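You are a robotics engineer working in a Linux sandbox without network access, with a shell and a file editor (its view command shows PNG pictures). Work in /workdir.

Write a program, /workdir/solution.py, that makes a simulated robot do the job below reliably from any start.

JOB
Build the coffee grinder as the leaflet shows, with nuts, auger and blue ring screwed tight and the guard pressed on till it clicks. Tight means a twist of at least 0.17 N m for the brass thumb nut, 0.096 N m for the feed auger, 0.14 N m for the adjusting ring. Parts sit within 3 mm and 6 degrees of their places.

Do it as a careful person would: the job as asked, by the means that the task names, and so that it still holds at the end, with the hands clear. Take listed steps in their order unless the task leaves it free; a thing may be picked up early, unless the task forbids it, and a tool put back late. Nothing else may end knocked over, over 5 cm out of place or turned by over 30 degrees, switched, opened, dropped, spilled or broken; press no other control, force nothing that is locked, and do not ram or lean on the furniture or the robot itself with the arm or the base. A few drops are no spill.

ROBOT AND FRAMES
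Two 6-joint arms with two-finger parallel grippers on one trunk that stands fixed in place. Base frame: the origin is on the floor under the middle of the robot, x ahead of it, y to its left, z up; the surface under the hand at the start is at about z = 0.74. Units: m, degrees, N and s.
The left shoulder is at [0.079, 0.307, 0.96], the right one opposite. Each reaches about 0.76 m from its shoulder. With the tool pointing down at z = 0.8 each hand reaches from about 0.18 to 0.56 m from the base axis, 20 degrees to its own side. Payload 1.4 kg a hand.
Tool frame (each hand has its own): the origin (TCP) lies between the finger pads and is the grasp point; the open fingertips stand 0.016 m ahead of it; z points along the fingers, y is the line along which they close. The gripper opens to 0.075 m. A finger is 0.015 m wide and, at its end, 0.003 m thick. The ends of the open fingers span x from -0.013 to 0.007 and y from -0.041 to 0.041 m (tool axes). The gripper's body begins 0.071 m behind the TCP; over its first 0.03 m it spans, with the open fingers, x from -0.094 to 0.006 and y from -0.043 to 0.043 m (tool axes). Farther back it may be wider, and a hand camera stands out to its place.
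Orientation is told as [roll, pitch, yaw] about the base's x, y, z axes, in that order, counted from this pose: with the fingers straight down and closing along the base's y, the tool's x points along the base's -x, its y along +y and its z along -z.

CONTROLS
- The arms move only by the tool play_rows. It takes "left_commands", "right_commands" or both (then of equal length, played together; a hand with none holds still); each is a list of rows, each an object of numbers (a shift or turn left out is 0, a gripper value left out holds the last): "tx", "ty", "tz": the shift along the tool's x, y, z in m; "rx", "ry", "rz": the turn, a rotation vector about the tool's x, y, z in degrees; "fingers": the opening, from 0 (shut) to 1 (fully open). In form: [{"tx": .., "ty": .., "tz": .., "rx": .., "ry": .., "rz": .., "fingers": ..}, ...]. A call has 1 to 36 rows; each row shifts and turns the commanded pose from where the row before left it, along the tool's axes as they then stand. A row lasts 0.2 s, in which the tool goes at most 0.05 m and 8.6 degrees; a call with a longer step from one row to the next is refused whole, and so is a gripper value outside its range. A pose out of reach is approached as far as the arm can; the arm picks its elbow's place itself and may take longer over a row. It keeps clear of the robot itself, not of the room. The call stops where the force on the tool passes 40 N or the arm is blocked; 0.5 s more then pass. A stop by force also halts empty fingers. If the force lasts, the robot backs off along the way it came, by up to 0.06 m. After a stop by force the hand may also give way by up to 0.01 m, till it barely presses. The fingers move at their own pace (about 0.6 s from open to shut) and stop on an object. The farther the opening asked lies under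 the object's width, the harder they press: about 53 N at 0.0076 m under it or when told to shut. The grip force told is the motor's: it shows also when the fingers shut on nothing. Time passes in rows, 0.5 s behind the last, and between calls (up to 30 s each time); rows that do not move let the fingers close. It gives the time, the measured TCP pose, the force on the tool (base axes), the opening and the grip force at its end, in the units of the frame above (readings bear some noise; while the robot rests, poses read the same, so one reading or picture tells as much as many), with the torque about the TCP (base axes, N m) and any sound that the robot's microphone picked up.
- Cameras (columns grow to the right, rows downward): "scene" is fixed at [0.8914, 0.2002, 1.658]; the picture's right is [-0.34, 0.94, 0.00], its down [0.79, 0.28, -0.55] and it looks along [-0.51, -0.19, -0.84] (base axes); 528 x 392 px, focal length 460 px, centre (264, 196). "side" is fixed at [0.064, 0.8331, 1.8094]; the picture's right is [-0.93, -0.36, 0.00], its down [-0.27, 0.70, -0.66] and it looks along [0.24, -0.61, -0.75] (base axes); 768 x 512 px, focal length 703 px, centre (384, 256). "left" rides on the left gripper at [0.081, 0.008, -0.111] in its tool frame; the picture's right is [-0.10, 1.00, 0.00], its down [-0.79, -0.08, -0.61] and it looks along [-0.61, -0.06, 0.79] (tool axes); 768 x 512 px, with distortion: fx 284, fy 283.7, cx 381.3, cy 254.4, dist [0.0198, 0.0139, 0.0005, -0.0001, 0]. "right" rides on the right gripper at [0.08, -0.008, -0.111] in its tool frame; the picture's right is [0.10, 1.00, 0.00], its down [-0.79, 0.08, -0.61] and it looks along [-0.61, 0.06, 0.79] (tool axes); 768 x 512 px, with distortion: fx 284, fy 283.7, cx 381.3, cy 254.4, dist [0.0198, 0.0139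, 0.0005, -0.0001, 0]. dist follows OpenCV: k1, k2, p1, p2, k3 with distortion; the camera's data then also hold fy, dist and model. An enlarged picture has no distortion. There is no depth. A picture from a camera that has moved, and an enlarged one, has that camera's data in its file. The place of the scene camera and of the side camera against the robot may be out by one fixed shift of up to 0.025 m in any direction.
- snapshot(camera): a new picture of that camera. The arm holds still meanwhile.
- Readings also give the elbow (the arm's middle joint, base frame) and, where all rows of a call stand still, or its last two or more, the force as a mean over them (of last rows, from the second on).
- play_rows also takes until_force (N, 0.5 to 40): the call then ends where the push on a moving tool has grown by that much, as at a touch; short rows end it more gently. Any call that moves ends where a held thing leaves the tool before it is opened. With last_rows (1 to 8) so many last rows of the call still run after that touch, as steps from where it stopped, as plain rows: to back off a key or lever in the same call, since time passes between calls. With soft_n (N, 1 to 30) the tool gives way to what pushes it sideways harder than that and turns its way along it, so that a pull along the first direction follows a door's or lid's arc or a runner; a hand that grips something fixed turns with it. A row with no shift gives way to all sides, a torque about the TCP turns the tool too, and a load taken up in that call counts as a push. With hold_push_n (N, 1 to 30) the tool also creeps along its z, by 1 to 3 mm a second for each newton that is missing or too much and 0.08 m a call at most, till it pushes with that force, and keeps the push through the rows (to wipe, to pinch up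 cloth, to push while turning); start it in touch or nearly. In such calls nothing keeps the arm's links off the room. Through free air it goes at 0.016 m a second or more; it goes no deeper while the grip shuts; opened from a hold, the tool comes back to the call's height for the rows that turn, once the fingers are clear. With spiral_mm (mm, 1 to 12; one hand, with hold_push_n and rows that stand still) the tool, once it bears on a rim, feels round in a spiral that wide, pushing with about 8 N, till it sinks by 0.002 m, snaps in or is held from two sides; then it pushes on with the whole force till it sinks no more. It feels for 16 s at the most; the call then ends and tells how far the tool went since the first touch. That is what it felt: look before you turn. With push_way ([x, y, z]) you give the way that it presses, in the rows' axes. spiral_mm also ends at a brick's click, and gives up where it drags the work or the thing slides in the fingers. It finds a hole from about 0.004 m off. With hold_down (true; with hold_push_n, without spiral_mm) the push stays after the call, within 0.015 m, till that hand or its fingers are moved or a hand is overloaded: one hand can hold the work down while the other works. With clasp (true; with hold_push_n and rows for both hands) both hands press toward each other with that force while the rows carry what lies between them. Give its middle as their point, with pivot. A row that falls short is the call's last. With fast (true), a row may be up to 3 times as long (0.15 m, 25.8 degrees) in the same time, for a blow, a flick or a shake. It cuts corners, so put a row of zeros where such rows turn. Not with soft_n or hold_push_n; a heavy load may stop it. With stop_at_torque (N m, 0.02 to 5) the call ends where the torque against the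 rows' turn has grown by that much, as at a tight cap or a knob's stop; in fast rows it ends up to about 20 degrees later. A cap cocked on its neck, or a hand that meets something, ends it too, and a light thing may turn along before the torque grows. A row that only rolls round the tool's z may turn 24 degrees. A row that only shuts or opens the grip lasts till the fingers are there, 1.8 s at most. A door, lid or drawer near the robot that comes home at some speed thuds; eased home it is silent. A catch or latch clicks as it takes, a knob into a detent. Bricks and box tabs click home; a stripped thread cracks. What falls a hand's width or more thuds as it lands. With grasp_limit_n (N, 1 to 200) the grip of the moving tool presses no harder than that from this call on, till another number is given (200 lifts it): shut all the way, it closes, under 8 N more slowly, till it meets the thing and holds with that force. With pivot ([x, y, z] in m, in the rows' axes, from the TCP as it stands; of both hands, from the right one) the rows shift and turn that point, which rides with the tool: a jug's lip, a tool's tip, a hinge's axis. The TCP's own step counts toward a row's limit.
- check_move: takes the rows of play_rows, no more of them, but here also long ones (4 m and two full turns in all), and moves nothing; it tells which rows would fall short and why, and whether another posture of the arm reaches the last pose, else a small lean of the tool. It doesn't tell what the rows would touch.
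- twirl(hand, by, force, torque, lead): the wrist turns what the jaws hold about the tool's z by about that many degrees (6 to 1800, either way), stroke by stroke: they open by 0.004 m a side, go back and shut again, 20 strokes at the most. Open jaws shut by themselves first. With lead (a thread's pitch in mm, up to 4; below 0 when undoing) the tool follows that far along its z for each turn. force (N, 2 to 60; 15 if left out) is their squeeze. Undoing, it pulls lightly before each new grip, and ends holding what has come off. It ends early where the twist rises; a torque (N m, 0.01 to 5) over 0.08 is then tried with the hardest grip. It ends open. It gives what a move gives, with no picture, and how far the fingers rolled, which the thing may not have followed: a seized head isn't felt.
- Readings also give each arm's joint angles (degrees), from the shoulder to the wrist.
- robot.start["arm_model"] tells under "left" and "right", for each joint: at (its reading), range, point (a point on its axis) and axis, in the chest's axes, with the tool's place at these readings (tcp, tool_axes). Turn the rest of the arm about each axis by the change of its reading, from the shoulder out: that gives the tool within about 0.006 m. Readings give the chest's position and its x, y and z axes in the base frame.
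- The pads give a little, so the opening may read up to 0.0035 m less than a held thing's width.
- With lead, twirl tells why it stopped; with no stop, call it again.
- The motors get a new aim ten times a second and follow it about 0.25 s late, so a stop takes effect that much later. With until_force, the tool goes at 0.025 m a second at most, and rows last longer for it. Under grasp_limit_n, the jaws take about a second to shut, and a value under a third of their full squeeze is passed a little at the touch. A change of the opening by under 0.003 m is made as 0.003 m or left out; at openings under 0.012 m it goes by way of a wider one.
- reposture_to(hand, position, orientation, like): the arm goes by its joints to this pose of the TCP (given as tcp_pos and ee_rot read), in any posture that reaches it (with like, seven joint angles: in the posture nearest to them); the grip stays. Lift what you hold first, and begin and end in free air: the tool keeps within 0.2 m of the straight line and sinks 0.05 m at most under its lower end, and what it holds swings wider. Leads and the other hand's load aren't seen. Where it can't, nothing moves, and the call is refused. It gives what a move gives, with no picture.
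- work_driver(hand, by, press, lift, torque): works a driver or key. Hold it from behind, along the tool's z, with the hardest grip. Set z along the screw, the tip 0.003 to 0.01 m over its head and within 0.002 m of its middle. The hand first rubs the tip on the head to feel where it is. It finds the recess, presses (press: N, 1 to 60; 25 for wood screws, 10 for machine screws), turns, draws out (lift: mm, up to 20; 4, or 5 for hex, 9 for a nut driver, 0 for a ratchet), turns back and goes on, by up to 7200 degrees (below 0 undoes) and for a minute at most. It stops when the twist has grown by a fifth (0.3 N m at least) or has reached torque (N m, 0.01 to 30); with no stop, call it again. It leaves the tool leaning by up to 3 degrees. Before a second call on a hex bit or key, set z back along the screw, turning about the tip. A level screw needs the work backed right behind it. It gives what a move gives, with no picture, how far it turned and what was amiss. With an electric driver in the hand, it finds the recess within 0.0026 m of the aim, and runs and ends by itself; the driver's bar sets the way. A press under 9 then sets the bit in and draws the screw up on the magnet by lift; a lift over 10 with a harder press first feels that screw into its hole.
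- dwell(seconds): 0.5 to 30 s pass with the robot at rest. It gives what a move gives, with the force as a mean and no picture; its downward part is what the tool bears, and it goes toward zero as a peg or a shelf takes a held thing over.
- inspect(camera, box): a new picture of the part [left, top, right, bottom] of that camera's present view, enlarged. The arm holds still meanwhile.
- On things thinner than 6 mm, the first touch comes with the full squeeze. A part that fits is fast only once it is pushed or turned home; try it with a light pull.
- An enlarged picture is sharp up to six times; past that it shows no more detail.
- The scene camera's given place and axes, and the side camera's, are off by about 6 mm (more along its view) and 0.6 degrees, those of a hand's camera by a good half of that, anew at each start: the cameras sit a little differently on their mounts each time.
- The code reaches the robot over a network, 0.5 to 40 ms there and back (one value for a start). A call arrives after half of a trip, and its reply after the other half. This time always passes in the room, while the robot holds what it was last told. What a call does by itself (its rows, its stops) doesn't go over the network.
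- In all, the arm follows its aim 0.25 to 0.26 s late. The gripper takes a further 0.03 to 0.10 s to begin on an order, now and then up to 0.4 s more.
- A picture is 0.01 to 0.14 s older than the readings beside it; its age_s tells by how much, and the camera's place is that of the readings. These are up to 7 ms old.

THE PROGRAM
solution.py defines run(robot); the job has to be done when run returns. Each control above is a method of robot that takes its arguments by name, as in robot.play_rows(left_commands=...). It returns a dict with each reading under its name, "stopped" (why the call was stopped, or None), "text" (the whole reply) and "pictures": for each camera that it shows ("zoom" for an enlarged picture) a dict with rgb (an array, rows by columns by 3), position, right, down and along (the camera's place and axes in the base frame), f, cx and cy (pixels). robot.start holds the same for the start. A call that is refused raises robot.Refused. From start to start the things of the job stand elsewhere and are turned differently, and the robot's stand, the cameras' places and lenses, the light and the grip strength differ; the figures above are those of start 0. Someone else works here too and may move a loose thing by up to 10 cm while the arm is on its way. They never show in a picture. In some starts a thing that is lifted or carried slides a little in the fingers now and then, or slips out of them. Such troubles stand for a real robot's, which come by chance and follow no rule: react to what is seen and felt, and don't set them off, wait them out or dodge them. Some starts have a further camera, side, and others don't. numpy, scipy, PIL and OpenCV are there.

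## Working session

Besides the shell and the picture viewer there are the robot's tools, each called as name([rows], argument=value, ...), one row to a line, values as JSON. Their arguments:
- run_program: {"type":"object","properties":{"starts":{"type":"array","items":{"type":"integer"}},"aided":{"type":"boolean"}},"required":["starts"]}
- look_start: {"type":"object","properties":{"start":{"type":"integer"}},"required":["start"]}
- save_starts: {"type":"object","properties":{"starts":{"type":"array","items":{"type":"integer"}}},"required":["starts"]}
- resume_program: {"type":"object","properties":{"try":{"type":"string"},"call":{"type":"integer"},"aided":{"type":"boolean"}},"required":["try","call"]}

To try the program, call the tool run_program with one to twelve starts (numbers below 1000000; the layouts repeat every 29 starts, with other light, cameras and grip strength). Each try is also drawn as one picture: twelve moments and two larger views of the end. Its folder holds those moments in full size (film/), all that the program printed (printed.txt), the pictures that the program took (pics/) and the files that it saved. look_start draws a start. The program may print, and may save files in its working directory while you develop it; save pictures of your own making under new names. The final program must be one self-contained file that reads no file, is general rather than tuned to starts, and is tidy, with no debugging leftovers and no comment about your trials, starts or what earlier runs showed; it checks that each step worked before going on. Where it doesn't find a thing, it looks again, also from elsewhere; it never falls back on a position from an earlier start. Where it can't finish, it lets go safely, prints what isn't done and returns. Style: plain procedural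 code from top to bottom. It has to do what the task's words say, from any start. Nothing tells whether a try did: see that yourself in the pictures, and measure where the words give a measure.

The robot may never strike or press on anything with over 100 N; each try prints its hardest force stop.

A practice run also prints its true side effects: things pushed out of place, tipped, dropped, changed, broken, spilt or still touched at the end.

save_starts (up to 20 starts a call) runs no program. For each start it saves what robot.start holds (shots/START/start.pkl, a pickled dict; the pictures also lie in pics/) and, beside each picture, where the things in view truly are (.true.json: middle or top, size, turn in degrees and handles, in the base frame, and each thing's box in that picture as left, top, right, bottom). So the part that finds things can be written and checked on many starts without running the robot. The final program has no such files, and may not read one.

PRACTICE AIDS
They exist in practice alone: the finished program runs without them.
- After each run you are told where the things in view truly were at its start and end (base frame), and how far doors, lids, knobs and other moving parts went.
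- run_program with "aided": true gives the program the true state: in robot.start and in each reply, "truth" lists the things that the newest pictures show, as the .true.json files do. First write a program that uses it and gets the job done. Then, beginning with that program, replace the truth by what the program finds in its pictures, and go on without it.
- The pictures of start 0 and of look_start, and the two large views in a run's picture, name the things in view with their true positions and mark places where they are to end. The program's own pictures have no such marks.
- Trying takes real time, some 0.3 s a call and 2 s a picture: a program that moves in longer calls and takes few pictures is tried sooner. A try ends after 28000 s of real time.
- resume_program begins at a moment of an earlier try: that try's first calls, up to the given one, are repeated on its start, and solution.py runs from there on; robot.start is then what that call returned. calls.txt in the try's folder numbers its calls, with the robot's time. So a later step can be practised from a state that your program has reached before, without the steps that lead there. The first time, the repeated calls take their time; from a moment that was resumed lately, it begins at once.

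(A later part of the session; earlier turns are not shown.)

```bash
cd /workdir; cat src/70_work* src/80_job*; cat dev/devkit.py dev/x4.py dev/ed.py
```

```text
# ---------------------------------------------------------------- handling parts

def seat_of(kind, number):
    """Where a part belongs, going by the part that it rests on."""
    host = {SPRING: CHAMBER, CARRIER: CHAMBER, BURR: CARRIER, RING: CARRIER, GASKET: RING, GUARD: RING}.get(kind)
    if host is None:
        return job.base.pose @ kind.seats[number]
    under = parts_of(host)[0].seat
    under = frame(turn(UP * heading(under[:, 0])), under[:3, 3])
    return job.base.pose @ under @ inverse(host.seats[0]) @ kind.seats[number]


def take(item, way):
    arm, kind, grasp = way.arm, item.kind, way.grasp
    travel(arm, shifted(way.pick, UP * 25 * MM), way.width + SPARE, pace=2)
    view, radius = look_at(arm, ball(centre_of(item), extent(kind) + 16 * MM)), extent(kind) + kind.height / 2
    spread = (2.5 * MM, 2.5 * MM, 0.8 * MM, 1 * DEG, 1 * DEG, 2 * DEG)
    starts = item.pose, slid(kind.solids, item.pose, view, centre_of(item), extent(kind), 7 * MM)
    found = max((fit(kind.solids, pose, [view], radius, fine_grains(kind), spread, slack=0.05 * MM) for pose in starts),
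                key=lambda guess: guess.score)
    if found.score < 0.45 * item.score:
        raise Failed("the %s isn't under the hand" % kind.name)
    item.pose = found.pose
    pick = item.pose @ inverse(grasp)
    glide(arm, shifted(pick, UP * 12 * MM), learn=True)
    settle(arm, shifted(pick, UP * 12 * MM), UP * TIP, tolerance(1.5, 4, 2.5, 3), 3)
    glide(arm, pick)
    settle(arm, pick, UP * TIP, tolerance(2, 1.3, 3, 3), 3)
    item.refused.append((arm, way.pick))
    set_fingers(arm, 0, kind.squeeze)
    if abs(arm.opening - way.width + 1 * MM) > 3.5 * MM and kind is not GASKET:
        raise Failed("the fingers missed the %s" % kind.name)
    item.grasp, item.home = inverse(hand_pose(arm)) @ item.pose, item.pose
    item.grasp[1, 3] = grasp[1, 3]
    arm.held, arm.width = item, way.width
    if kind is not BASE:
        glide(arm, shifted(hand_pose(arm), UP * max(28 * MM, headroom_needed(arm))))


def headroom_needed(arm):
    """How far the hand has to rise to clear what is built, if it is over that."""
    pose = hand_pose(arm)
    top = max(carried(item.pose, item.kind.hull)[:, 2].max() for item in built())
    return (top + 8 * MM - hand_points(arm, pose)[:, 2].min()) * (flat_length(pose[:3, 3] - job.base.pose[:3, 3]) < 0.09)


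def set_down(arm, pose):
    """Sets the held part on the ground."""
    item = arm.held
    goal = pose @ inverse(item.grasp)
    travel(arm, shifted(goal, UP * 22 * MM), pace=1.5)
    glide(arm, shifted(goal, UP * 5 * MM), learn=True)
    glide(arm, shifted(goal, -UP * 2 * MM))
    settle(arm, shifted(goal, -UP * 1 * MM), item.grasp[:3, 3], tolerance(20, 2, 4, 20), 2)
    let_go(arm)
    item.pose = righted(item.kind, item.pose)
    withdraw(arm)


def lined_up(arm, seat):
    """The tool's pose that puts the held part on seat with the least turn."""
    item = arm.held
    spin = heading((inverse(seat) @ hand_pose(arm) @ item.grasp)[:, 0])
    if item.kind.folds:
        spin -= wrap(spin, 2 * np.pi / item.kind.folds)
    return seat @ frame(turn(UP * spin)) @ inverse(item.grasp)


def height_over(arm, seat):
    return (hand_pose(arm) @ arm.held.grasp)[2, 3] - seat[2, 3]


def shoulder_sink(arm, point):
    """How a point of the tool moves for each radian that the shoulder alone lets it down."""
    pose, points, axes = chain(arm, true_joints(arm))
    return cross(axes[1], carried(pose, point) - points[1])


def sink(arm, point, depth):
    """Lets the hand down, or up, by the shoulder alone, as far as it goes without force."""
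    end = carried(hand_pose(arm), point)[2] - depth
    for more in np.array([0, 1.5, 3]) * MM * np.sign(depth):
        left = carried(hand_pose(arm), point)[2] - end
        if left * np.sign(depth) < 2.5 * MM or (more > 0 and arm.force[2] > 4):
            return
        follow(arm, [true_joints(arm) + np.eye(6)[1] * (left + more) / -shoulder_sink(arm, point)[2]])


def aim_over(arm, seat):
    """Sets the part where the shoulder alone will lower it onto its pin."""
    kind, foot = arm.held.kind, arm.held.grasp[:3, 3]
    slope = shoulder_sink(arm, foot)
    slope /= -slope[2]
    shear = np.eye(6)
    shear[:2, 2] = slope[:2]
    goal = shifted(lined_up(arm, seat), UP * (kind.entry - 1 * MM) - slope * (HOVER + 1 * MM))
    spin = np.clip(0.6 * MM / kind.radius / DEG, 0, 3) if kind.folds else 20
    if norm((goal - hand_pose(arm))[:3, 3]) > 7 * MM:
        glide(arm, goal, learn=True)
    return settle(arm, goal, foot, tolerance(0.7, 3, 2.5 if kind.radius > 20 * MM else 4, spin) @ shear, 8)


def on_pin(arm):
    """Whether something holds the part back as the wrist sways it to all sides."""
    foot, aim = arm.held.grasp[:3, 3], arm.aim.copy()
    start, ways = carried(hand_pose(arm), foot), []
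    for angle in np.array([0, 120, 240]) * DEG:
        sway = np.array([0, 0, 0, np.cos(angle), np.sin(angle), 0]) * 2.3 * DEG
        send(arm, [aim + sway / 2, aim + sway])
        ways.append(flat_length(carried(hand_pose(arm), foot) - start))
    send(arm, [aim])
    return max(ways) < 4.5 * MM


def enter(arm, number):
    """Gets the held part onto its pin or into its bore."""
    item, kind = arm.held, arm.held.kind
    for aside in (0, 0, 1, 1j, -1, -1j):
        if sight_held(arm) < 0.12:
            raise Failed("the %s isn't seen in the fingers" % kind.name)
        seat = seat_of(kind, number)
        aim_over(arm, shifted(seat, np.array([aside.real, aside.imag, 0]) * 1.3 * MM))
        sink(arm, item.grasp[:3, 3], height_over(arm, seat) - kind.entry + 7 * MM)
        if height_over(arm, seat) < kind.entry - 2.4 * MM and (kind is not SPRING or on_pin(arm)):
            return seat
        glide(arm, shifted(hand_pose(arm), UP * (kind.entry + HOVER + 3 * MM - height_over(arm, seat))))
    raise Failed("the %s doesn't go onto its place" % kind.name)


def let_go(arm):
    item = arm.held
    item.pose, arm.held = hand_pose(arm) @ item.grasp, None
    follow(arm, [true_joints(arm)])
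    set_fingers(arm, arm.width + 5 * MM)
    return item


def withdraw(arm):
    glide(arm, shifted(hand_pose(arm), UP * max(headroom_needed(arm), 28 * MM)), pace=1.5)
    set_fingers(arm, OPEN)


def put_on(way, number):
    """Brings the held part to its place and lets it slide down there."""
    arm = way.arm
    item, kind = arm.held, arm.held.kind
    travel(arm, shifted(way.place @ way.grasp @ inverse(item.grasp), UP * (kind.entry + 12 * MM)), pace=1.5)
    watch(arm, way.place[:3, 3] + UP * kind.entry / 2)
    seat = enter(arm, number)
    glide(arm, shifted(lined_up(arm, seat), UP * (way.stop - 1 * MM * (way.stop == 0))))
    let_go(arm)
    drop = item.pose[2, 3] - seat[2, 3]
    item.pose = shifted(item.pose, -UP * drop)
    withdraw(arm)
    return sight_seated(arm, item, seat, 0, max(drop, 0) + 3 * MM)


def stroke_plan(item, low):
    """The longest run of tool poses, clockwise round a seated part, along which the fingers can hold it."""
    table, widths, dislike = grasp_table(item.kind)
    cloud, best = cloud_near(low, item), None
    for arm in sorted(job.arms, key=lambda arm: span(arm, low)):
        for poses, width, extra in zip(frame(None, low) @ table[:3], widths, dislike):
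            cost = strain(arm, poses, width, item.kind.entry + 10 * MM)
            for lean in np.flatnonzero((LEANS > -1 * DEG) & (LEANS < 51 * DEG)):
                run = []
                for spin in range(2 * len(SPINS), 0, -1):
                    pose = poses[spin % len(SPINS), lean]
                    fits = np.isfinite(cost[spin % len(SPINS), lean]) and room_at(pose, width + 7 * MM, cloud) > 2 * MM
                    run = run + [pose] if fits else []
                    merit = min(len(run), 42) - 4 * extra - LEANS[lean] / (5 * DEG) - 20 * span(arm, low)
                    if len(run) > 3 and (best is None or merit > best.merit):
                        best = Record(arm=arm, merit=merit, poses=run, width=width, low=low)
    if best is None:
        raise Failed("no hand can turn the %s" % item.kind.name)
    return best


def tighten(arm, item, axis, wide):
    """With a firm grip, turns on in small steps until the wrist bears well over the twist that is asked for."""
    set_fingers(arm, 0, 40)
    start, joints, aim, tight = hand_pose(arm), true_joints(arm), arm.aim.copy(), False
    for angle in np.arange(3, 64, 4) * DEG:
        send(arm, [aim + joint_path(arm, [turned(start, -UP * angle, axis)])[0] - joints])
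        wound = (abs(arm.aim[5] - arm.joints[5]) - arm.lag[:, 5].mean()) * STIFFNESS[5]
        tight = (arm.torque[2] + wound) / 2 > 1.5 * item.kind.tight + 0.08
        if tight:
            break
    follow(arm, [true_joints(arm)])
    set_fingers(arm, wide)
    if not tight:
        glide(arm, start)
    return tight


def rewind(arm, path):
    follow(arm, path[:np.argmin(np.abs(path[:, 5] - true_joints(arm)[5])) + 1][::-1], learn=True, pace=2.9)


def screw(item, number):
    """Screws a part down by light strokes, whose slip spares the thread, and then tightens it."""
    kind, seat = item.kind, seat_of(item.kind, number)
    run = stroke_plan(item, seat[:3, 3])
    arm, wide, height = run.arm, run.width + 10 * MM, item.pose[2, 3] - seat[2, 3]
    travel(arm, shifted(run.poses[0], UP * (height + 25 * MM)), wide, pace=2)
    watch(arm, seat[:3, 3])
    height, _ = sight_seated(arm, item, seat, height, kind.entry)
    met, binds = False, 0
    for stroke in range(1, 36):
        seat = seat_of(kind, number)
        poses = [shifted(pose, seat[:3, 3] - run.low + UP * max(height, 0)) for pose in run.poses]
        path = joint_path(arm, poses)
        if stroke == 1:
            glide(arm, poses[0], learn=True)
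        settle(arm, poses[0], UP * TIP, tolerance(2.2 - 0.7 * met, 1.6, 5, 10), 2)
        if met and height < 2.2 * MM + binds * 0.3 * MM and tighten(arm, item, seat[:3, 3], wide):
            withdraw(arm)
            return sight_seated(arm, item, seat, 0, 3 * MM)
        binds += met
        set_fingers(arm, 0, kind.stroke_grip)
        met = follow(arm, path, push=-UP * 2, pace=2, stop_at_torque=0.07)
        set_fingers(arm, wide)
        rewind(arm, path)
        height -= kind.pitch * len(poses) / len(SPINS)
        if met or stroke % 4 == 0:
            height, _ = sight_seated(arm, item, seat, max(height, 0), max(height, 0) + 3 * MM)
        if binds > 4:
            break
    raise Failed("the %s doesn't screw down" % kind.name)


# ---------------------------------------------------------------- the job

def locate(kind, number):
    """The handiest loose part of a kind, freshly looked at."""
    for attempt in range(6):
        items = [item for item in loose() if item.kind is kind]
        if items:
            item = min(items, key=lambda item: slant(item.pose) + norm((item.pose - seat_of(kind, number))[:3, 3]))
            before = thing(kind, item.pose)
            if study(item) > 0.27 - 0.02 * attempt:
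                return item
            job.lost.append(before)
        search(kind)
    raise Failed("the %s isn't found" % kind.name)


def stage(item, way):
    take(item, way)
    set_down(way.arm, way.place @ way.grasp)
    item.refused = []


def fetch(kind, number):
    """Takes a part in a grasp that suits its place, setting it down on the way where that helps."""
    for stagings in range(5):
        item = locate(kind, number)
        way = plan(item, seat_of(kind, number), kind.entry)
        cost = way.cost - 2 * stagings if way else np.inf
        detour = plan_staging(item, number, cost) if cost > 3.5 else None
        if detour:
            stage(item, detour)
        elif way:
            take(item, way)
            return way
        else:
            break
    raise Failed("no hand can bring the %s to its place" % kind.name)


def start_up(robot):
    job.robot, job.random = robot, np.random.default_rng(1)
    job.arms = [make_arm(name, robot.start) for name in ("right", "left")]
    job.base = thing(BASE, np.eye(4))
    job.base.seat = np.eye(4)
    job.things, job.fittings, job.lost, job.searches = [], [], [], 0
    take_readings(robot.start)
    for arm in job.arms:
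        arm.lens = make_view(arm, robot.start["pictures"][arm.name])
    for arm in job.arms:
        anchor(arm)

import pickle, time, sys, os, glob, json, functools, traceback
np.set_printoptions(precision=2,suppress=True,linewidth=170)
KINDS={k.name:k for k in [TRAY,BASE,PEG,REST]+LEAFLET}
def start_number(): return int(os.getcwd().split('start')[-1].split('_')[0])
TRUE=[]
class Proxy:
    def __init__(s,robot,calls=0): s.r=robot;s.calls=calls;s.Refused=robot.Refused;s.start=robot.start
    def __getattr__(s,name):
        def call(**k):
            out=getattr(s.r,name)(**k);s.calls+=1
            if out.get('truth'): TRUE[:]=out['truth']
            if 'clock' in out:
                odd=[l for l in out['text'].split('\n') if not any(l.startswith(w) for w in ('clock','left_','right_','chest'))and l.strip()]
                if out['stopped'] or any(w in out['text'] for w in ('click','thud','crack','reach','sound')): say('  !!',out['stopped'],*odd)
            return out
        return call
T0=time.time()
def say(*a): print('%d t%.0f r%.0f'%(job.robot.calls,job.reply['clock'],time.time()-T0),*a,flush=True)
class Pk(pickle.Pickler):
    def persistent_id(s,o):
        if isinstance(o,Record) and KINDS.get(getattr(o,'name',0)) is o: return ('kind',o.name)
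        if isinstance(o,Proxy) or (isinstance(o,np.ndarray) and o.ndim>=2 and o.shape[:2]==(512,768)): return ('none',0)
    def reducer_override(s,o):
        return (dict,(),None,None,iter([('__rec',1),*vars(o).items()])) if isinstance(o,Record) else NotImplemented
class Un(pickle.Unpickler):
    def persistent_load(s,p): return KINDS[p[1]] if p[0]=='kind' else None
def revive(o,memo):
    if id(o) in memo: return memo[id(o)]
    if isinstance(o,dict) and o.get('__rec'):
        r=memo[id(o)]=Record();vars(r).update({k:revive(v,memo) for k,v in o.items() if k!='__rec'});return r
    if isinstance(o,(list,tuple)): return type(o)(revive(v,memo) for v in o)
    if isinstance(o,dict): return {k:revive(v,memo) for k,v in o.items()}
    return o
def thaw(f): raw=Un(f).load();return revive(raw,{})
def checkpoint(tag=''):
    job.reply={k:v for k,v in job.reply.items() if k!='pictures'}
    with open('ck%d.pkl'%job.robot.calls,'wb') as f: Pk(f).dump(job)
    say('CHECKPOINT',tag)
def upgrade():
    if hasattr(job,'fittings'): return
    job.boards.sort(key=lambda b:b.pose[1,3]);job.lost=[];job.searches=0;job.random=np.random.default_rng(1)
    job.fittings=[thing(k,b.pose@frame(None,np.array([x,y,8])*MM)) for b,f in zip(job.boards,BOARD_FITTINGS) for k,x,y in f]
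    for a in job.arms: a.lag=LAG.copy()
def restore(robot,run,call):
    vars(job).update(vars(thaw(open(f'/workdir/runs/{run}/ck{call}.pkl','rb'))));job.robot=Proxy(robot,call)
    upgrade()
    for a in job.arms: a.lag=a.lag if a.lag.ndim==2 else LAG.copy();anchor(a)
def begin(robot): start_up(Proxy(robot))
def mm(v): return np.round(np.asarray(v)/MM,1)
def rel(P,Q):
    e=inverse(Q)@P;return '%s tilt %.1f spin %.1f'%(mm(e[:3,3]),slant(e)/DEG,heading(e[:,0])/DEG)
def describe(P):
    if P is None: return 'NONE'
    f=lambda T:'l%d r%d y%d'%(np.arcsin(-T[2,0])/DEG,np.arcsin(T[2,1])/DEG,wrap(heading(-T[:,0])-bearing(P.arm,T[:3,3]))/DEG)
    return '%s c%.1f [%s]->[%s] stop %.0f w%.0f g%s'%(P.arm.name[0],P.cost,f(P.pick),f(P.place),P.stop/MM,P.width/MM,np.round(P.grasp[:3,3]/MM))
def state(a): return 'F %s T %s open %.1f grip %.0f'%(a.force,a.torque,a.opening/MM,job.reply[a.name+'_grip_force'])
def wrap_log(name,after,before=None):
    f=globals()[name]
    @functools.wraps(f)
    def g(*a,**k):
        b=before(*a,**k) if before else None
        out=f(*a,**k);after(out,b,*a,**k);return out
    globals()[name]=g
def draw(view,groups,size=384):
    im=(255*(view.rgb/255.)**0.7).astype(np.uint8)
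    for solids,cover,col in groups:
        p,w=outline(solids,view.pose[:3,3],1.2*MM,cover)
        for q in pixels_of(view,p): cv2.circle(im,tuple(np.int32(np.clip(q,-5000,5000)*16)),20,col,-1,cv2.LINE_AA,4)
    return im
RECENT=[]
def _view(out,b,*a,**k):
    out.call=job.robot.calls;RECENT.append(out);del RECENT[:-3]
wrap_log('make_view',_view)
def snap(tag,n,item,pose,others=True):
    views=RECENT[-n:];own=placed(item.kind.solids,pose);rest=solids_of([i for i in built() if i is not item]) if others else []
    hands=[gripper(hand_pose(a),a.opening) for a in job.arms] if others else []
    ims=[draw(v,[(own,rest+hands,(255,0,0))]+([(rest,own+hands,(0,255,255))] if rest else [])) for v in views]
    os.makedirs('ov',exist_ok=True);name='ov/%03d_%s_%s'%(job.robot.calls,tag,item.kind.name.replace(' ','')[-8:])
    cv2.imwrite(name+'.jpg',np.hstack(ims)[...,::-1],[1,88])
    with open(name+'.pkl','wb') as f: Pk(f).dump(Record(png=[cv2.imencode('.jpg',v.rgb,[1,97,cv2.IMWRITE_JPEG_SAMPLING_FACTOR,cv2.IMWRITE_JPEG_SAMPLING_FACTOR_444])[1] for v in views],views=views,item=item,pose=pose,things=job.things,arms=job.arms,boards=job.boards,base=job.base))
def _study(out,b,item): say('study',item.kind.name,'%.2f'%out,'moved',mm(centre_of(item)-b),'at',mm(centre_of(item)),'tilt %.0f'%(slant(item.pose)/DEG));snap('study',2,item,item.pose,False)
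wrap_log('study',_study,lambda item:centre_of(item))
def _held(out,b,arm):
    it=arm.held;say(' held %.2f'%out,'views',np.array([v.score for v in RECENT[-2:]]),'grasp change',mm(it.grasp[:3,3]-b[0][:3,3]),turn_vector(it.grasp[:3,:3]@b[0][:3,:3].T)/DEG,'base',rel(job.base.pose,b[1]));snap('held',2,it,hand_pose(arm)@it.grasp)
wrap_log('sight_held',_held,lambda arm:(arm.held.grasp.copy(),job.base.pose.copy()))
def _seated(out,b,arm,item,*a):
    s=min(item.kind.seats,key=lambda s:norm((s-item.seat)[:3,3]));say(' seated',item.kind.name,'h %.1f sc %.2f'%(out[0]/MM,out[1]),np.array([v.score for v in RECENT[-2:]]),rel(item.seat,s),true_rel(item));snap('seat',2,item,item.pose)
wrap_log('sight_seated',_seated)
def _settle(out,b,arm,goal,point,*a,**k):
    e=pose_error(goal@frame(None,point),hand_pose(arm)@frame(None,point));say('  settle %d moves'%(job.robot.calls-b[0]),'from',mm(b[1][:3]),'to %.1f'%out,mm(e[:3]),e[3:]/DEG)
wrap_log('settle',_settle,lambda arm,goal,point,*a,**k:(job.robot.calls,pose_error(goal@frame(None,point),hand_pose(arm)@frame(None,point))))
def _sink(out,b,arm,point,depth,*a,**k): say('  sink',mm(depth),'went',mm(carried(hand_pose(arm),point)-b),state(arm))
wrap_log('sink',_sink,lambda arm,point,*a,**k:carried(hand_pose(arm),point))
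wrap_log('set_fingers',lambda out,b,arm,o,*a,**k: o==0 and say('  shut',state(arm)))
wrap_log('take',lambda *a:0,lambda item,way:say('take',item.kind.name,describe(way),'to',np.int32(way.place[:3,3]/MM)))
wrap_log('on_pin',lambda out,b,arm:say('  on pin',out,[round(norm((chain(arm,m[4])[0]-chain(arm,MOVES[b][2][1])[0])[:2,3])/MM,1) for m in MOVES[b:]]),lambda arm:len(MOVES))
MOVES=[]
def _send(out,b,arm,aims,*a,**k): MOVES.append((job.robot.calls,arm.name,b,arm.aim.copy(),arm.joints.copy(),arm.force,arm.torque,arm.opening,arm.held and arm.held.kind.name))
wrap_log('send',_send,lambda arm,*a,**k:(arm.aim.copy(),arm.joints.copy()))
def finish(): pickle.dump(MOVES,open('moves.pkl','wb'))
def _survey(out,b):
    for a in job.arms: say(a.name,a.offset/DEG,turn_vector(a.stand[:3,:3])/DEG,'lag',(a.lag/DEG).ravel())
    say(*['%s %s t%d r%.2f;'%(i.kind.name,np.int32(centre_of(i)/MM),slant(i.pose)/DEG,getattr(i,'rating',0)) for i in job.things])
wrap_log('survey',_survey)

def true_rel(item,pose=None):
    B=[t for t in TRUE if t['name']==BASE.name];T=[t for t in TRUE if t['name']==item.kind.name]
    if not B or not T: return ''
    b=frame(turn(UP*B[0]['yaw']*DEG),[*B[0]['centre'][:2],TABLE]);own=carried(inverse(job.base.pose),carried(item.pose if pose is None else pose,item.kind.middle))
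    t=min(T,key=lambda t:norm(carried(inverse(b),t['centre'])-own));c=carried(inverse(b),t['centre'])
    return '| TRUE %s z %.0f-%.0f tilt %s yaw %.0f'%(mm(c[:2]),*(np.array(t['foot_top_z'])-TABLE)/MM,t['tilt'],wrap((t['yaw']-B[0]['yaw'])*DEG)/DEG)
def _follow(out,b,arm,path,*a,**k):
    if 'stop_at_torque' in k: say('  stroke',out,state(arm),'%.0f'%((arm.joints[5]-b)/DEG))
wrap_log('follow',_follow,lambda arm,*a,**k:arm.joints[5])
wrap_log('tighten',lambda out,b,arm,*a:say('  tighten',out,'steps',[(round((m[3]-m[4])[5]/DEG,1),float(m[6][2])) for m in MOVES[b+1:-2]]),lambda *a:len(MOVES))
wrap_log('let_go',lambda out,b,arm,*a:say('  let go at z %.1f'%((out.pose[2,3]-job.base.pose[2,3])/MM),b),lambda arm,*a:state(arm))
def run(robot):
    restore(robot,'017_start28',423)
    try:
        for kind,n in ((SPRING,0),(SPRING,1),(SPRING,2),(CARRIER,0),(BURR,0),(RING,0)):
            h,sc=put_on(fetch(kind,n),n);checkpoint(kind.name)
            if sc<0.2: break
    except Exception: traceback.print_exc(file=sys.stdout)
    finish()
def sub(p,a,b):
    p='/workdir/'+p;s=open(p).read();assert a in s,(p,a);open(p,'w').write(s.replace(a,b))
def cut(p,a,b,new):
    p='/workdir/'+p;s=open(p).read();i=s.index(a);j=s.index(b,i) if b else len(s);open(p,'w').write(s[:i]+new+s[j:])
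def add(p,t): open('/workdir/'+p,'a').write(t)
```

```bash
cd /workdir; ls pics | head -80; ls runs; ls runs/023_start28 runs/023_start28/ov | head -120; tail -60 runs/023_start28/printed.txt
```

```text
a.png
abs.png
b.png
l0.png
l1.png
l2.png
ov0.png
v.png
v1.png
003_start0
004_start0
005_start0
006_start0
007_start0
007_start23
007_start8
008_start0
008_start13
008_start20
008_start23
008_start26
008_start8
009_start23
009_start31
009_start35
009_start42
009_start45
009_start50
009_start51
009_start8
010_start31
010_start42
011_start42
012_start26
012_start28
013_start28
014_start28
015_start28
016_start28
017_start28
018_start28
019_start28
020_start28
021_start0
021_start28
021_start8
022_start28
023_start28
runs/023_start28:
calls.txt
ck463.pkl
ck513.pkl
ck551.pkl
ck603.pkl
ck629.pkl
ck693.pkl
film
film.png
moves.pkl
ov
pics
printed.txt
solution.py

runs/023_start28/ov:
429_study_rtspring.jpg
429_study_rtspring.pkl
442_held_rtspring.jpg
442_held_rtspring.pkl
463_seat_rtspring.jpg
463_seat_rtspring.pkl
467_study_rtspring.jpg
467_study_rtspring.pkl
489_study_rtspring.jpg
489_study_rtspring.pkl
499_held_rtspring.jpg
499_held_rtspring.pkl
513_seat_rtspring.jpg
513_seat_rtspring.pkl
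517_study_rtspring.jpg
517_study_rtspring.pkl
528_held_rtspring.jpg
528_held_rtspring.pkl
551_seat_rtspring.jpg
551_seat_rtspring.pkl
555_study_rcarrier.jpg
555_study_rcarrier.pkl
575_study_rcarrier.jpg
575_study_rcarrier.pkl
586_held_rcarrier.jpg
586_held_rcarrier.pkl
603_seat_rcarrier.jpg
603_seat_rcarrier.pkl
607_study_ringburr.jpg
607_study_ringburr.pkl
617_held_ringburr.jpg
617_held_ringburr.pkl
629_seat_ringburr.jpg
629_seat_ringburr.pkl
634_study_tingring.jpg
634_study_tingring.pkl
646_held_tingring.jpg
646_held_tingring.pkl
654_held_tingring.jpg
654_held_tingring.pkl
662_held_tingring.jpg
662_held_tingring.pkl
674_held_tingring.jpg
674_held_tingring.pkl
682_held_tingring.jpg
682_held_tingring.pkl
693_seat_tingring.jpg
693_seat_tingring.pkl
522 t860 r376   shut F [0.2 0.6 1.2] T [ 0.01  0.   -0.03] open 8.6 grip 32
528 t870 r408  held 0.44 views [0.56 0.59] grasp change [ 3.2 -0.  -4.6] [-0.01  1.69  0.01] base [-1.3 -2.6 -0.5] tilt 0.7 spin -0.7
537 t884 r452   settle 8 moves from [-0.9 -0.2 -0.8] to 2.0 [-0.6 -0.3  2.4] [-0.67  0.36  0.28]
540 t888 r464   sink 9.6 went [ 0.6  0.4 -7.6] F [0.6 0.1 0.6] T [0.   0.08 0.  ] open 8.6 grip 32
544 t891 r484   on pin True [0.3, 3.2, 3.6, 1.1]
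547 t895 r495   let go at z 56.4 F [ 0.5 -0.3 -0.1] T [ 0.    0.   -0.01] open 8.6 grip 32
551 t897 r504  seated short spring h -0.8 sc 0.29 [0.55 0.59] [-0.8  0.6 -1.2] tilt 0.5 spin -0.4 | TRUE [ 25.5 -14.2] z 54-68 tilt 0 yaw -145
551 t897 r506 CHECKPOINT short spring
555 t906 r522 study burr carrier 0.66 moved [ 0.6  2.4 -1.6] at [516.  -46.5 757.1] tilt 1
555 t906 r528 take burr carrier r c1.8 [l19 r0 y13]->[l20 r0 y12] stop 0 w52 g[ 6.  0. 24.] to [ 322 -102  772]
559 t918 r544   settle 1 moves from [-2.5 -1.8 -2.5] to 0.6 [ 0.2 -0.2 -2.1] [ 0.05 -0.06 -0.17]
562 t921 r549   settle 2 moves from [ 0.2 -0.3 -1.3] to 0.8 [-0.2 -0.6 -1. ] [-0.26  0.31  0.11]
563 t923 r552   shut F [ 0.5 -0.7 -0.7] T [0.02 0.   0.03] open 50.8 grip 17
567 t929 r567   settle 0 moves from [-0.9 -0.2  1.2] to 0.6 [-0.9 -0.2  1.2] [ 0.   -0.03 -0.02]
569 t931 r571   let go at z 6.5 F [-0.8 -0.9  0.9] T [ 0.01  0.   -0.01] open 50.8 grip 17
575 t938 r585 study burr carrier 0.71 moved [ 0.4  0.4 -0.4] at [325.3 -99.3 758.8] tilt 0
575 t938 r586 take burr carrier l c1.3 [l14 r0 y-13]->[l14 r0 y14] stop 0 w52 g[ 4.  0. 25.] to [486 116 818]
579 t946 r598   settle 0 moves from [ 0.5 -0.3 -0.5] to 0.4 [ 0.5 -0.3 -0.5] [ 0.17 -0.09 -0.12]
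580 t948 r600   settle 0 moves from [ 0.8 -0.1  1.1] to 1.0 [ 0.8 -0.1  1.1] [ 0.12 -0.14 -0.14]
581 t949 r603   shut F [-0.2  0.   0.6] T [-0.03 -0.01 -0.01] open 51.2 grip 18
586 t956 r635  held 0.64 views [0.56 0.52] grasp change [-1.2 -0.1 -0.3] [-0.18 -0.02 -0.8 ] base [ 1.7  2.6 -0.7] tilt 0.6 spin 0.1
595 t975 r698   settle 8 moves from [ 1.9 -1.6  2.3] to 1.6 [-1.5  0.8 -1.9] [0.44 0.12 0.12]
596 t976 r703   sink 13.9 went [ -3.3   1.5 -15. ] F [-3.1  1.6 -0.2] T [ 0.01 -0.05  0.01] open 51.2 grip 17
599 t979 r720   let go at z 55.3 F [ 2.4 -0.3  1. ] T [0.04 0.06 0.  ] open 51.2 grip 17
603 t981 r730  seated burr carrier h 0.3 sc 0.65 [0.49 0.45] [-0.9  0.1 -0.1] tilt 0.6 spin -120.4 | TRUE [-0.3  8.1] z 55-78 tilt 0 yaw 0
603 t981 r733 CHECKPOINT burr carrier
607 t993 r751 study ring burr 0.51 moved [-0.4 -0.4  4.1] at [487.2 477.4 760.8] tilt 0
607 t993 r751 take ring burr l c2.1 [l14 r0 y1]->[l14 r0 y0] stop 11 w43 g[ 5. -0. 26.] to [489 114 822]
611 t999 r762   settle 1 moves from [2.  0.  1.7] to 0.4 [ 0.3 -0.2 -1.1] [-0.03 -0.   -0.51]
612 t1000 r763   settle 0 moves from [ 0.9 -0.4  0.6] to 0.7 [ 0.9 -0.4  0.6] [-0.11 -0.18  0.03]
613 t1002 r767   shut F [ 0.4 -0.4  1.9] T [0.03 0.06 0.02] open 41.8 grip 18
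617 t1006 r783  held 0.65 views [0.58 0.59] grasp change [-1.  -0.1 -1.5] [-0.03  0.36  0.04] base [-0.4 -1.1 -0.6] tilt 0.3 spin 0.2
619 t1015 r803   settle 1 moves from [ 2.9 -0.2  2.5] to 0.8 [ 0.7 -0.3  1.2] [-0.35 -0.12  1.39]
622 t1018 r827   sink 10.8 went [-0.8 -0.1 -6.2] F [0.5 0.1 3.5] T [-0.09  0.05 -0.04] open 41.8 grip 18
625 t1022 r850   let go at z 74.6 F [ 2.1 -1.1  2.2] T [0.   0.05 0.01] open 41.8 grip 17
629 t1024 r861  seated ring burr h -1.0 sc 0.62 [0.57 0.57] [-0.8 -0.  -1.1] tilt 0.1 spin -120.4 | TRUE [-0.8 -1.1] z 58-81 tilt 0 yaw 62
629 t1024 r864 CHECKPOINT ring burr
634 t1040 r884 study adjusting ring 0.63 moved [ 1.9  2.6 -1.7] at [414.7 -42.9 754.3] tilt 1
634 t1040 r885 take adjusting ring l c1.9 [l14 r0 y-6]->[l14 r0 y0] stop 0 w59 g[ 3.  0. 20.] to [487 113 831]
639 t1050 r895   settle 1 moves from [-2.1  2.4 -1.1] to 0.7 [ 0.7 -0.7 -0.7] [-0.06 -0.09  0.01]
640 t1051 r896   settle 0 moves from [ 0.  -0.   0.7] to 0.6 [ 0.  -0.   0.7] [0.15 0.13 0.02]
641 t1053 r899   shut F [-1.1  1.   0.1] T [ 0.01 -0.01 -0.01] open 58.3 grip 17
646 t1059 r916  held 0.60 views [0.57 0.56] grasp change [-1.3  0.1 -0.1] [-0.1   0.02  0.16] base [-0.8  0.2 -1.4] tilt 0.2 spin -0.1
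648 t1070 r943   settle 2 moves from [ 3.2 -1.3 -4.7] to 0.6 [ 0.3 -0.2  1.7] [-0.46 -0.15  0.39]
651 t1073 r965   sink 10.3 went [ 0.6 -0.4 -2.6] F [-0.8  0.1  5.4] T [-0.14 -0.05  0.  ] open 58.3 grip 18
654 t1074 r977  held 0.56 views [0.51 0.58] grasp change [-1.1 -0.1  1.4] [-0.11 -1.03  0.07] base [0.6 1.8 1.3] tilt 0.3 spin -0.4
656 t1081 r1012   settle 2 moves from [ 1.2 -0.5  4.4] to 0.7 [ 0.7 -0.2  2. ] [0.07 0.68 0.01]
659 t1085 r1033   sink 10.0 went [-0.4 -0.  -4.5] F [-1.3  1.6  3.5] T [-0.09 -0.05 -0.03] open 58.3 grip 17
662 t1086 r1047  held 0.53 views [0.41 0.47] grasp change [-0.4 -0.1  0.6] [-0.44 -0.29  0.29] base [ 0.3  0.4 -0.6] tilt 0.2 spin 0.1
670 t1102 r1142   settle 8 moves from [2.4 0.1 0.3] to 1.7 [ 1.2 -0.3  0.4] [-0.69  1.4   2.35]
671 t1103 r1149   sink 11.6 went [-0.8 -0.  -5.7] F [-1.7  1.   4.5] T [-0.11  0.07  0.  ] open 58.3 grip 18
674 t1104 r1164  held 0.60 views [0.45 0.49] grasp change [ 1.4  0.2 -1.8] [ 0.44  0.99 -0.25] base [-0.5 -1.5  0.9] tilt 0.2 spin 0.4
677 t1116 r1207   settle 3 moves from [-0.5  1.3 -5.2] to 1.0 [-0.3  0.2  0.9] [-0.87  0.01  1.71]
679 t1118 r1222   sink 11.1 went [-0.7 -0.5 -4.7] F [-0.5  1.   5. ] T [-0.14  0.11 -0.06] open 58.3 grip 18
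682 t1120 r1238  held 0.49 views [0.43 0.51] grasp change [-2.3  0.1  2.9] [ 0.85 -1.23 -0.39] base [1.3 3.2 0.2] tilt 0.3 spin -0.7
683 t1130 r1266   settle 1 moves from [-0.6 -0.4 -1. ] to 0.5 [ 0.1 -0.1 -0.3] [ 0.53  0.54 -0.49]
686 t1133 r1290   sink 12.3 went [-0.1  0.1 -8.7] F [-0.5  0.5  3.2] T [-0.07 -0.03 -0.02] open 58.2 grip 17
689 t1136 r1311   let go at z 73.0 F [-1.9  0.7  0.6] T [-0.05 -0.08  0.  ] open 58.2 grip 17
693 t1138 r1320  seated adjusting ring h 5.2 sc 0.63 [0.49 0.52] [-1.   0.4  5.1] tilt 0.7 spin -120.4 | TRUE [-0.8 -1.1] z 78-94 tilt 0 yaw 148
693 t1138 r1324 CHECKPOINT adjusting ring
```

View /workdir/start0/pics/000_scene.png

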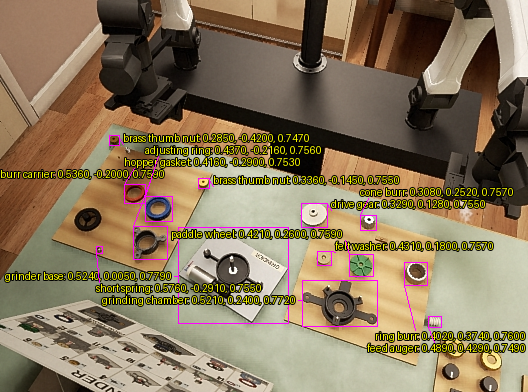

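```bash
cd /workdir; python3 -c "
from PIL import Image
import glob
for f in sorted(glob.glob('pics/*.png')): print(f,Image.open(f).size)
"; ls runs/003_start0/pics runs/004_start0/pics runs/005_start0/pics runs/006_start0/pics | head -100; cat dev/t_lay.py
```

```text
pics/a.png (1536, 600)
pics/abs.png (1536, 1536)
pics/b.png (1520, 1140)
pics/l0.png (768, 512)
pics/l1.png (1536, 1024)
pics/l2.png (1536, 1024)
pics/ov0.png (1584, 1176)
pics/v.png (1840, 920)
pics/v1.png (1500, 520)
runs/003_start0/pics:
000_left.json
000_left.png
000_right.json
000_right.png
000_scene.json
000_scene.png
000_side.json
000_side.png
001_zoom.json
001_zoom.png
002_zoom.json
002_zoom.png
003_zoom.json
003_zoom.png
004_zoom.json
004_zoom.png
005_zoom.json
005_zoom.png
006_zoom.json
006_zoom.png
007_zoom.json
007_zoom.png
008_zoom.json
008_zoom.png
009_zoom.json
009_zoom.png
010_zoom.json
010_zoom.png
011_zoom.json
011_zoom.png

runs/004_start0/pics:
000_left.json
000_left.png
000_right.json
000_right.png
000_scene.json
000_scene.png
000_side.json
000_side.png
004_right.json
004_right.png
006_right.json
006_right.png
009_right.json
009_right.png
010_side.json
010_side.png

runs/005_start0/pics:
011_side.json
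011_side.png
013_right.json
013_right.png
014_zoom.json
014_zoom.png
015_zoom.json
015_zoom.png
016_zoom.json
016_zoom.png
017_zoom.json
017_zoom.png
018_zoom.json
018_zoom.png
019_zoom.json
019_zoom.png
020_zoom.json
020_zoom.png
021_zoom.json
021_zoom.png
022_zoom.json
022_zoom.png

runs/006_start0/pics:
000_left.json
000_left.png
000_right.json
000_right.png
000_scene.json
000_scene.png
000_side.json
000_side.png
import sys; sys.path.insert(0,'/workdir/dev')
from vis0 import *
S={'L':np.array([.06,.3]),'R':np.array([.06,-.3])}
for s in range(29):
    T=truth(s);b=[t for t in T if t['name']=='grinder base'][0];c=np.array(b['centre'][:2])
    d=lambda p:{k:np.linalg.norm(np.array(p[:2])-v) for k,v in S.items()}
    far=max(T,key=lambda t:min(d(t['centre']).values()) if t is not b else 0)
    odd=[f"{t['name'].split()[-1]}{t['tilt']}@{min(d(t['centre']).values()):.2f}" for t in T if t['tilt']>3]
    P=np.array([t['centre'] for t in T])
    print(s,c,int(b['yaw']),'L%.2f R%.2f'%tuple(d(c).values()),'far',far['name'].split()[-1],'%.2f'%min(d(far['centre']).values()),'x%.2f y%.2f..%.2f'%(P[:,0].min(),P[:,1].min(),P[:,1].max()),len(T),' '.join(odd))
```

View /workdir/pics/l2.png

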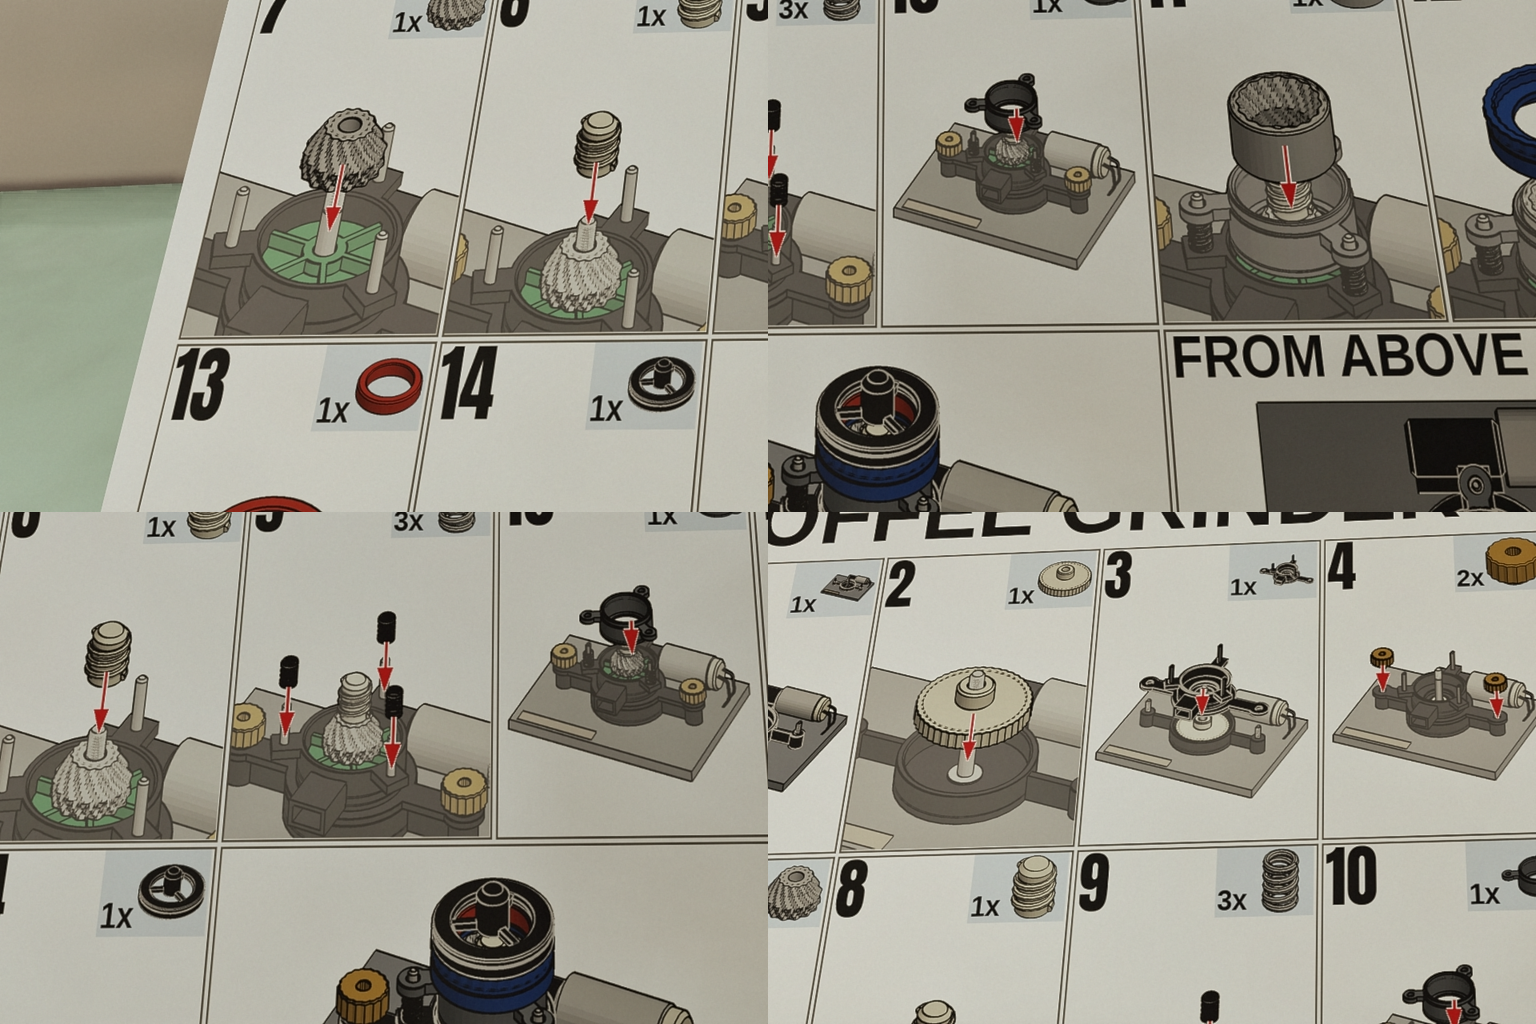

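```bash
cd /workdir; python3 -c "
import cv2,numpy as np,glob
fs=sorted(glob.glob('runs/005_start0/pics/*zoom.png'))
ims=[cv2.resize(cv2.imread(f),(576,384)) for f in fs]
cv2.imwrite('pics/v.png',np.vstack([np.hstack(ims[i:i+3]) for i in (0,3,6)]))
"
```

```text
(no output)
```

View /workdir/pics/v.png

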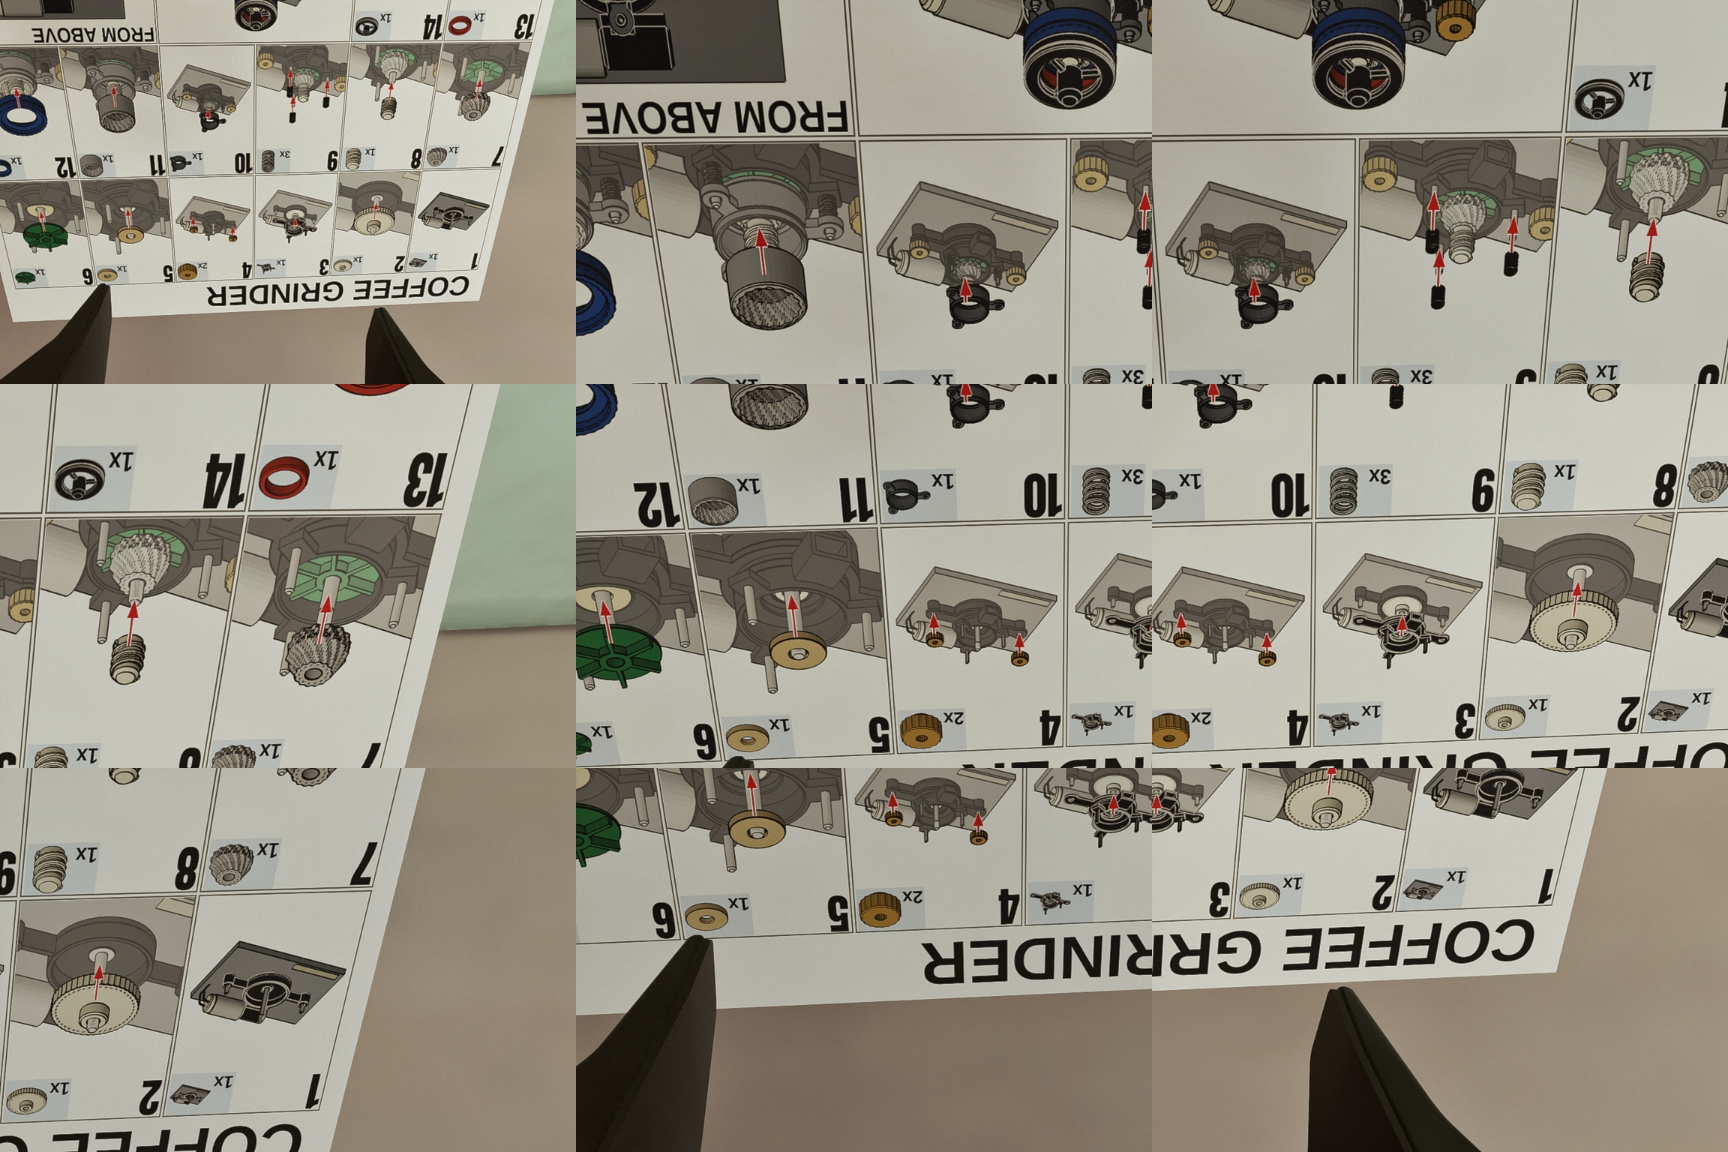

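```bash
cd /workdir; ls runs/008_start20/pics | head -80; cat runs/008_start20/printed.txt | head -40; cat dev/ov.py dev/rd.py
```

```text
000_left.json
000_left.png
000_right.json
000_right.png
000_scene.json
000_scene.png
000_side.json
000_side.png
005_right.json
005_right.png
007_right.json
007_right.png
010_right.json
010_right.png
013_right.json
013_right.png
015_right.json
015_right.png
018_right.json
018_right.png
020_right.json
020_right.png
023_right.json
023_right.png
027_left.json
027_left.png
029_left.json
029_left.png
032_left.json
032_left.png
035_left.json
035_left.png
037_left.json
037_left.png
040_left.json
040_left.png
042_left.json
042_left.png
045_left.json
045_left.png
049_zoom.json
049_zoom.png
052_zoom.json
052_zoom.png
054_zoom.json
054_zoom.png
057_zoom.json
057_zoom.png
059_zoom.json
059_zoom.png
062_zoom.json
062_zoom.png
066_zoom.json
066_zoom.png
068_zoom.json
068_zoom.png
071_zoom.json
071_zoom.png
073_zoom.json
073_zoom.png
076_zoom.json
076_zoom.png
078_zoom.json
078_zoom.png
082_zoom.json
082_zoom.png
085_zoom.json
085_zoom.png
087_zoom.json
087_zoom.png
089_zoom.json
089_zoom.png
092_zoom.json
092_zoom.png
094_zoom.json
094_zoom.png
098_zoom.json
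098_zoom.png
100_zoom.json
100_zoom.png
start 20
cal 1861 [-0.34  0.81 -0.04  2.01  1.64 -0.04] [ 7.56 -2.36 -7.09] [-0.06  0.01  0.02]
cal 1861 [ 1.09  0.58 -0.23 -0.13  1.03 -1.73] [ 3.2  -2.57 -3.7 ] [-0.02 -0.23  0.03]
doubt [0.11 0.24 0.52 0.45 0.09 0.27 0.51 0.71 1.45 0.07 0.06 0.25] 12.240357875823975
burr carrier 6
hopper gasket 6
adjusting ring 6
finger guard 6
import sys,glob,cv2,numpy as np
sys.path.insert(0,'/workdir/dev')
from vis0 import mosaic
# ov.py cols scale pattern...
F=[f for p in sys.argv[3:] for f in sorted(glob.glob('/workdir/runs/'+p))]
ims=[cv2.imread(f)[...,::-1].copy() for f in F]
for i,f in zip(ims,F): cv2.putText(i,f.split('runs/')[1].replace('ov/',''),(5,28),0,0.9,(255,255,0),2)
mosaic(ims,int(sys.argv[1]),'v',float(sys.argv[2]))
"""Access to a run's checkpoints and snaps with the present code."""
import sys; sys.path.insert(0,'/workdir/dev')
exec(open('/workdir/dev/sol.py').read()+open('/workdir/dev/devkit.py').read().split('RECENT=[]')[0])
from vis0 import mosaic
import vis0
truth=lambda s: vis0.truth(s%29)
def ck(run,call): vars(job).update(vars(thaw(open(f'/workdir/runs/{run}/ck{call}.pkl','rb'))));upgrade()
def picture(run,call):
    return cv2.imread(glob.glob(f'/workdir/runs/{run}/pics/%03d_*.png'%(call+1))[0])[...,::-1].copy()
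def load_snap(pattern):
    f=sorted(glob.glob('/workdir/runs/'+pattern+'*.pkl'))[0];S=thaw(open(f,'rb'));run=f.split('/')[3]
    for v,p in zip(S.views,S.png): v.rgb=cv2.imdecode(p,1);vars(v).pop('open',0)
    job.things,job.arms,job.boards,job.base=S.things,S.arms,S.boards,S.base
    return S
```

```bash
cd /workdir; python3 -c "
import cv2,numpy as np,glob
fs=sorted(glob.glob('runs/008_start20/pics/*zoom.png'))
print(len(fs))
sel=[fs[i] for i in (6,8,10,12,14,16,18,20,22)]
ims=[cv2.resize((255*(cv2.imread(f)/255.)**0.6).astype(np.uint8),(576,384)) for f in sel]
cv2.imwrite('pics/v.png',np.vstack([np.hstack(ims[i:i+3]) for i in (0,3,6)]))
"
```

```text
24
```

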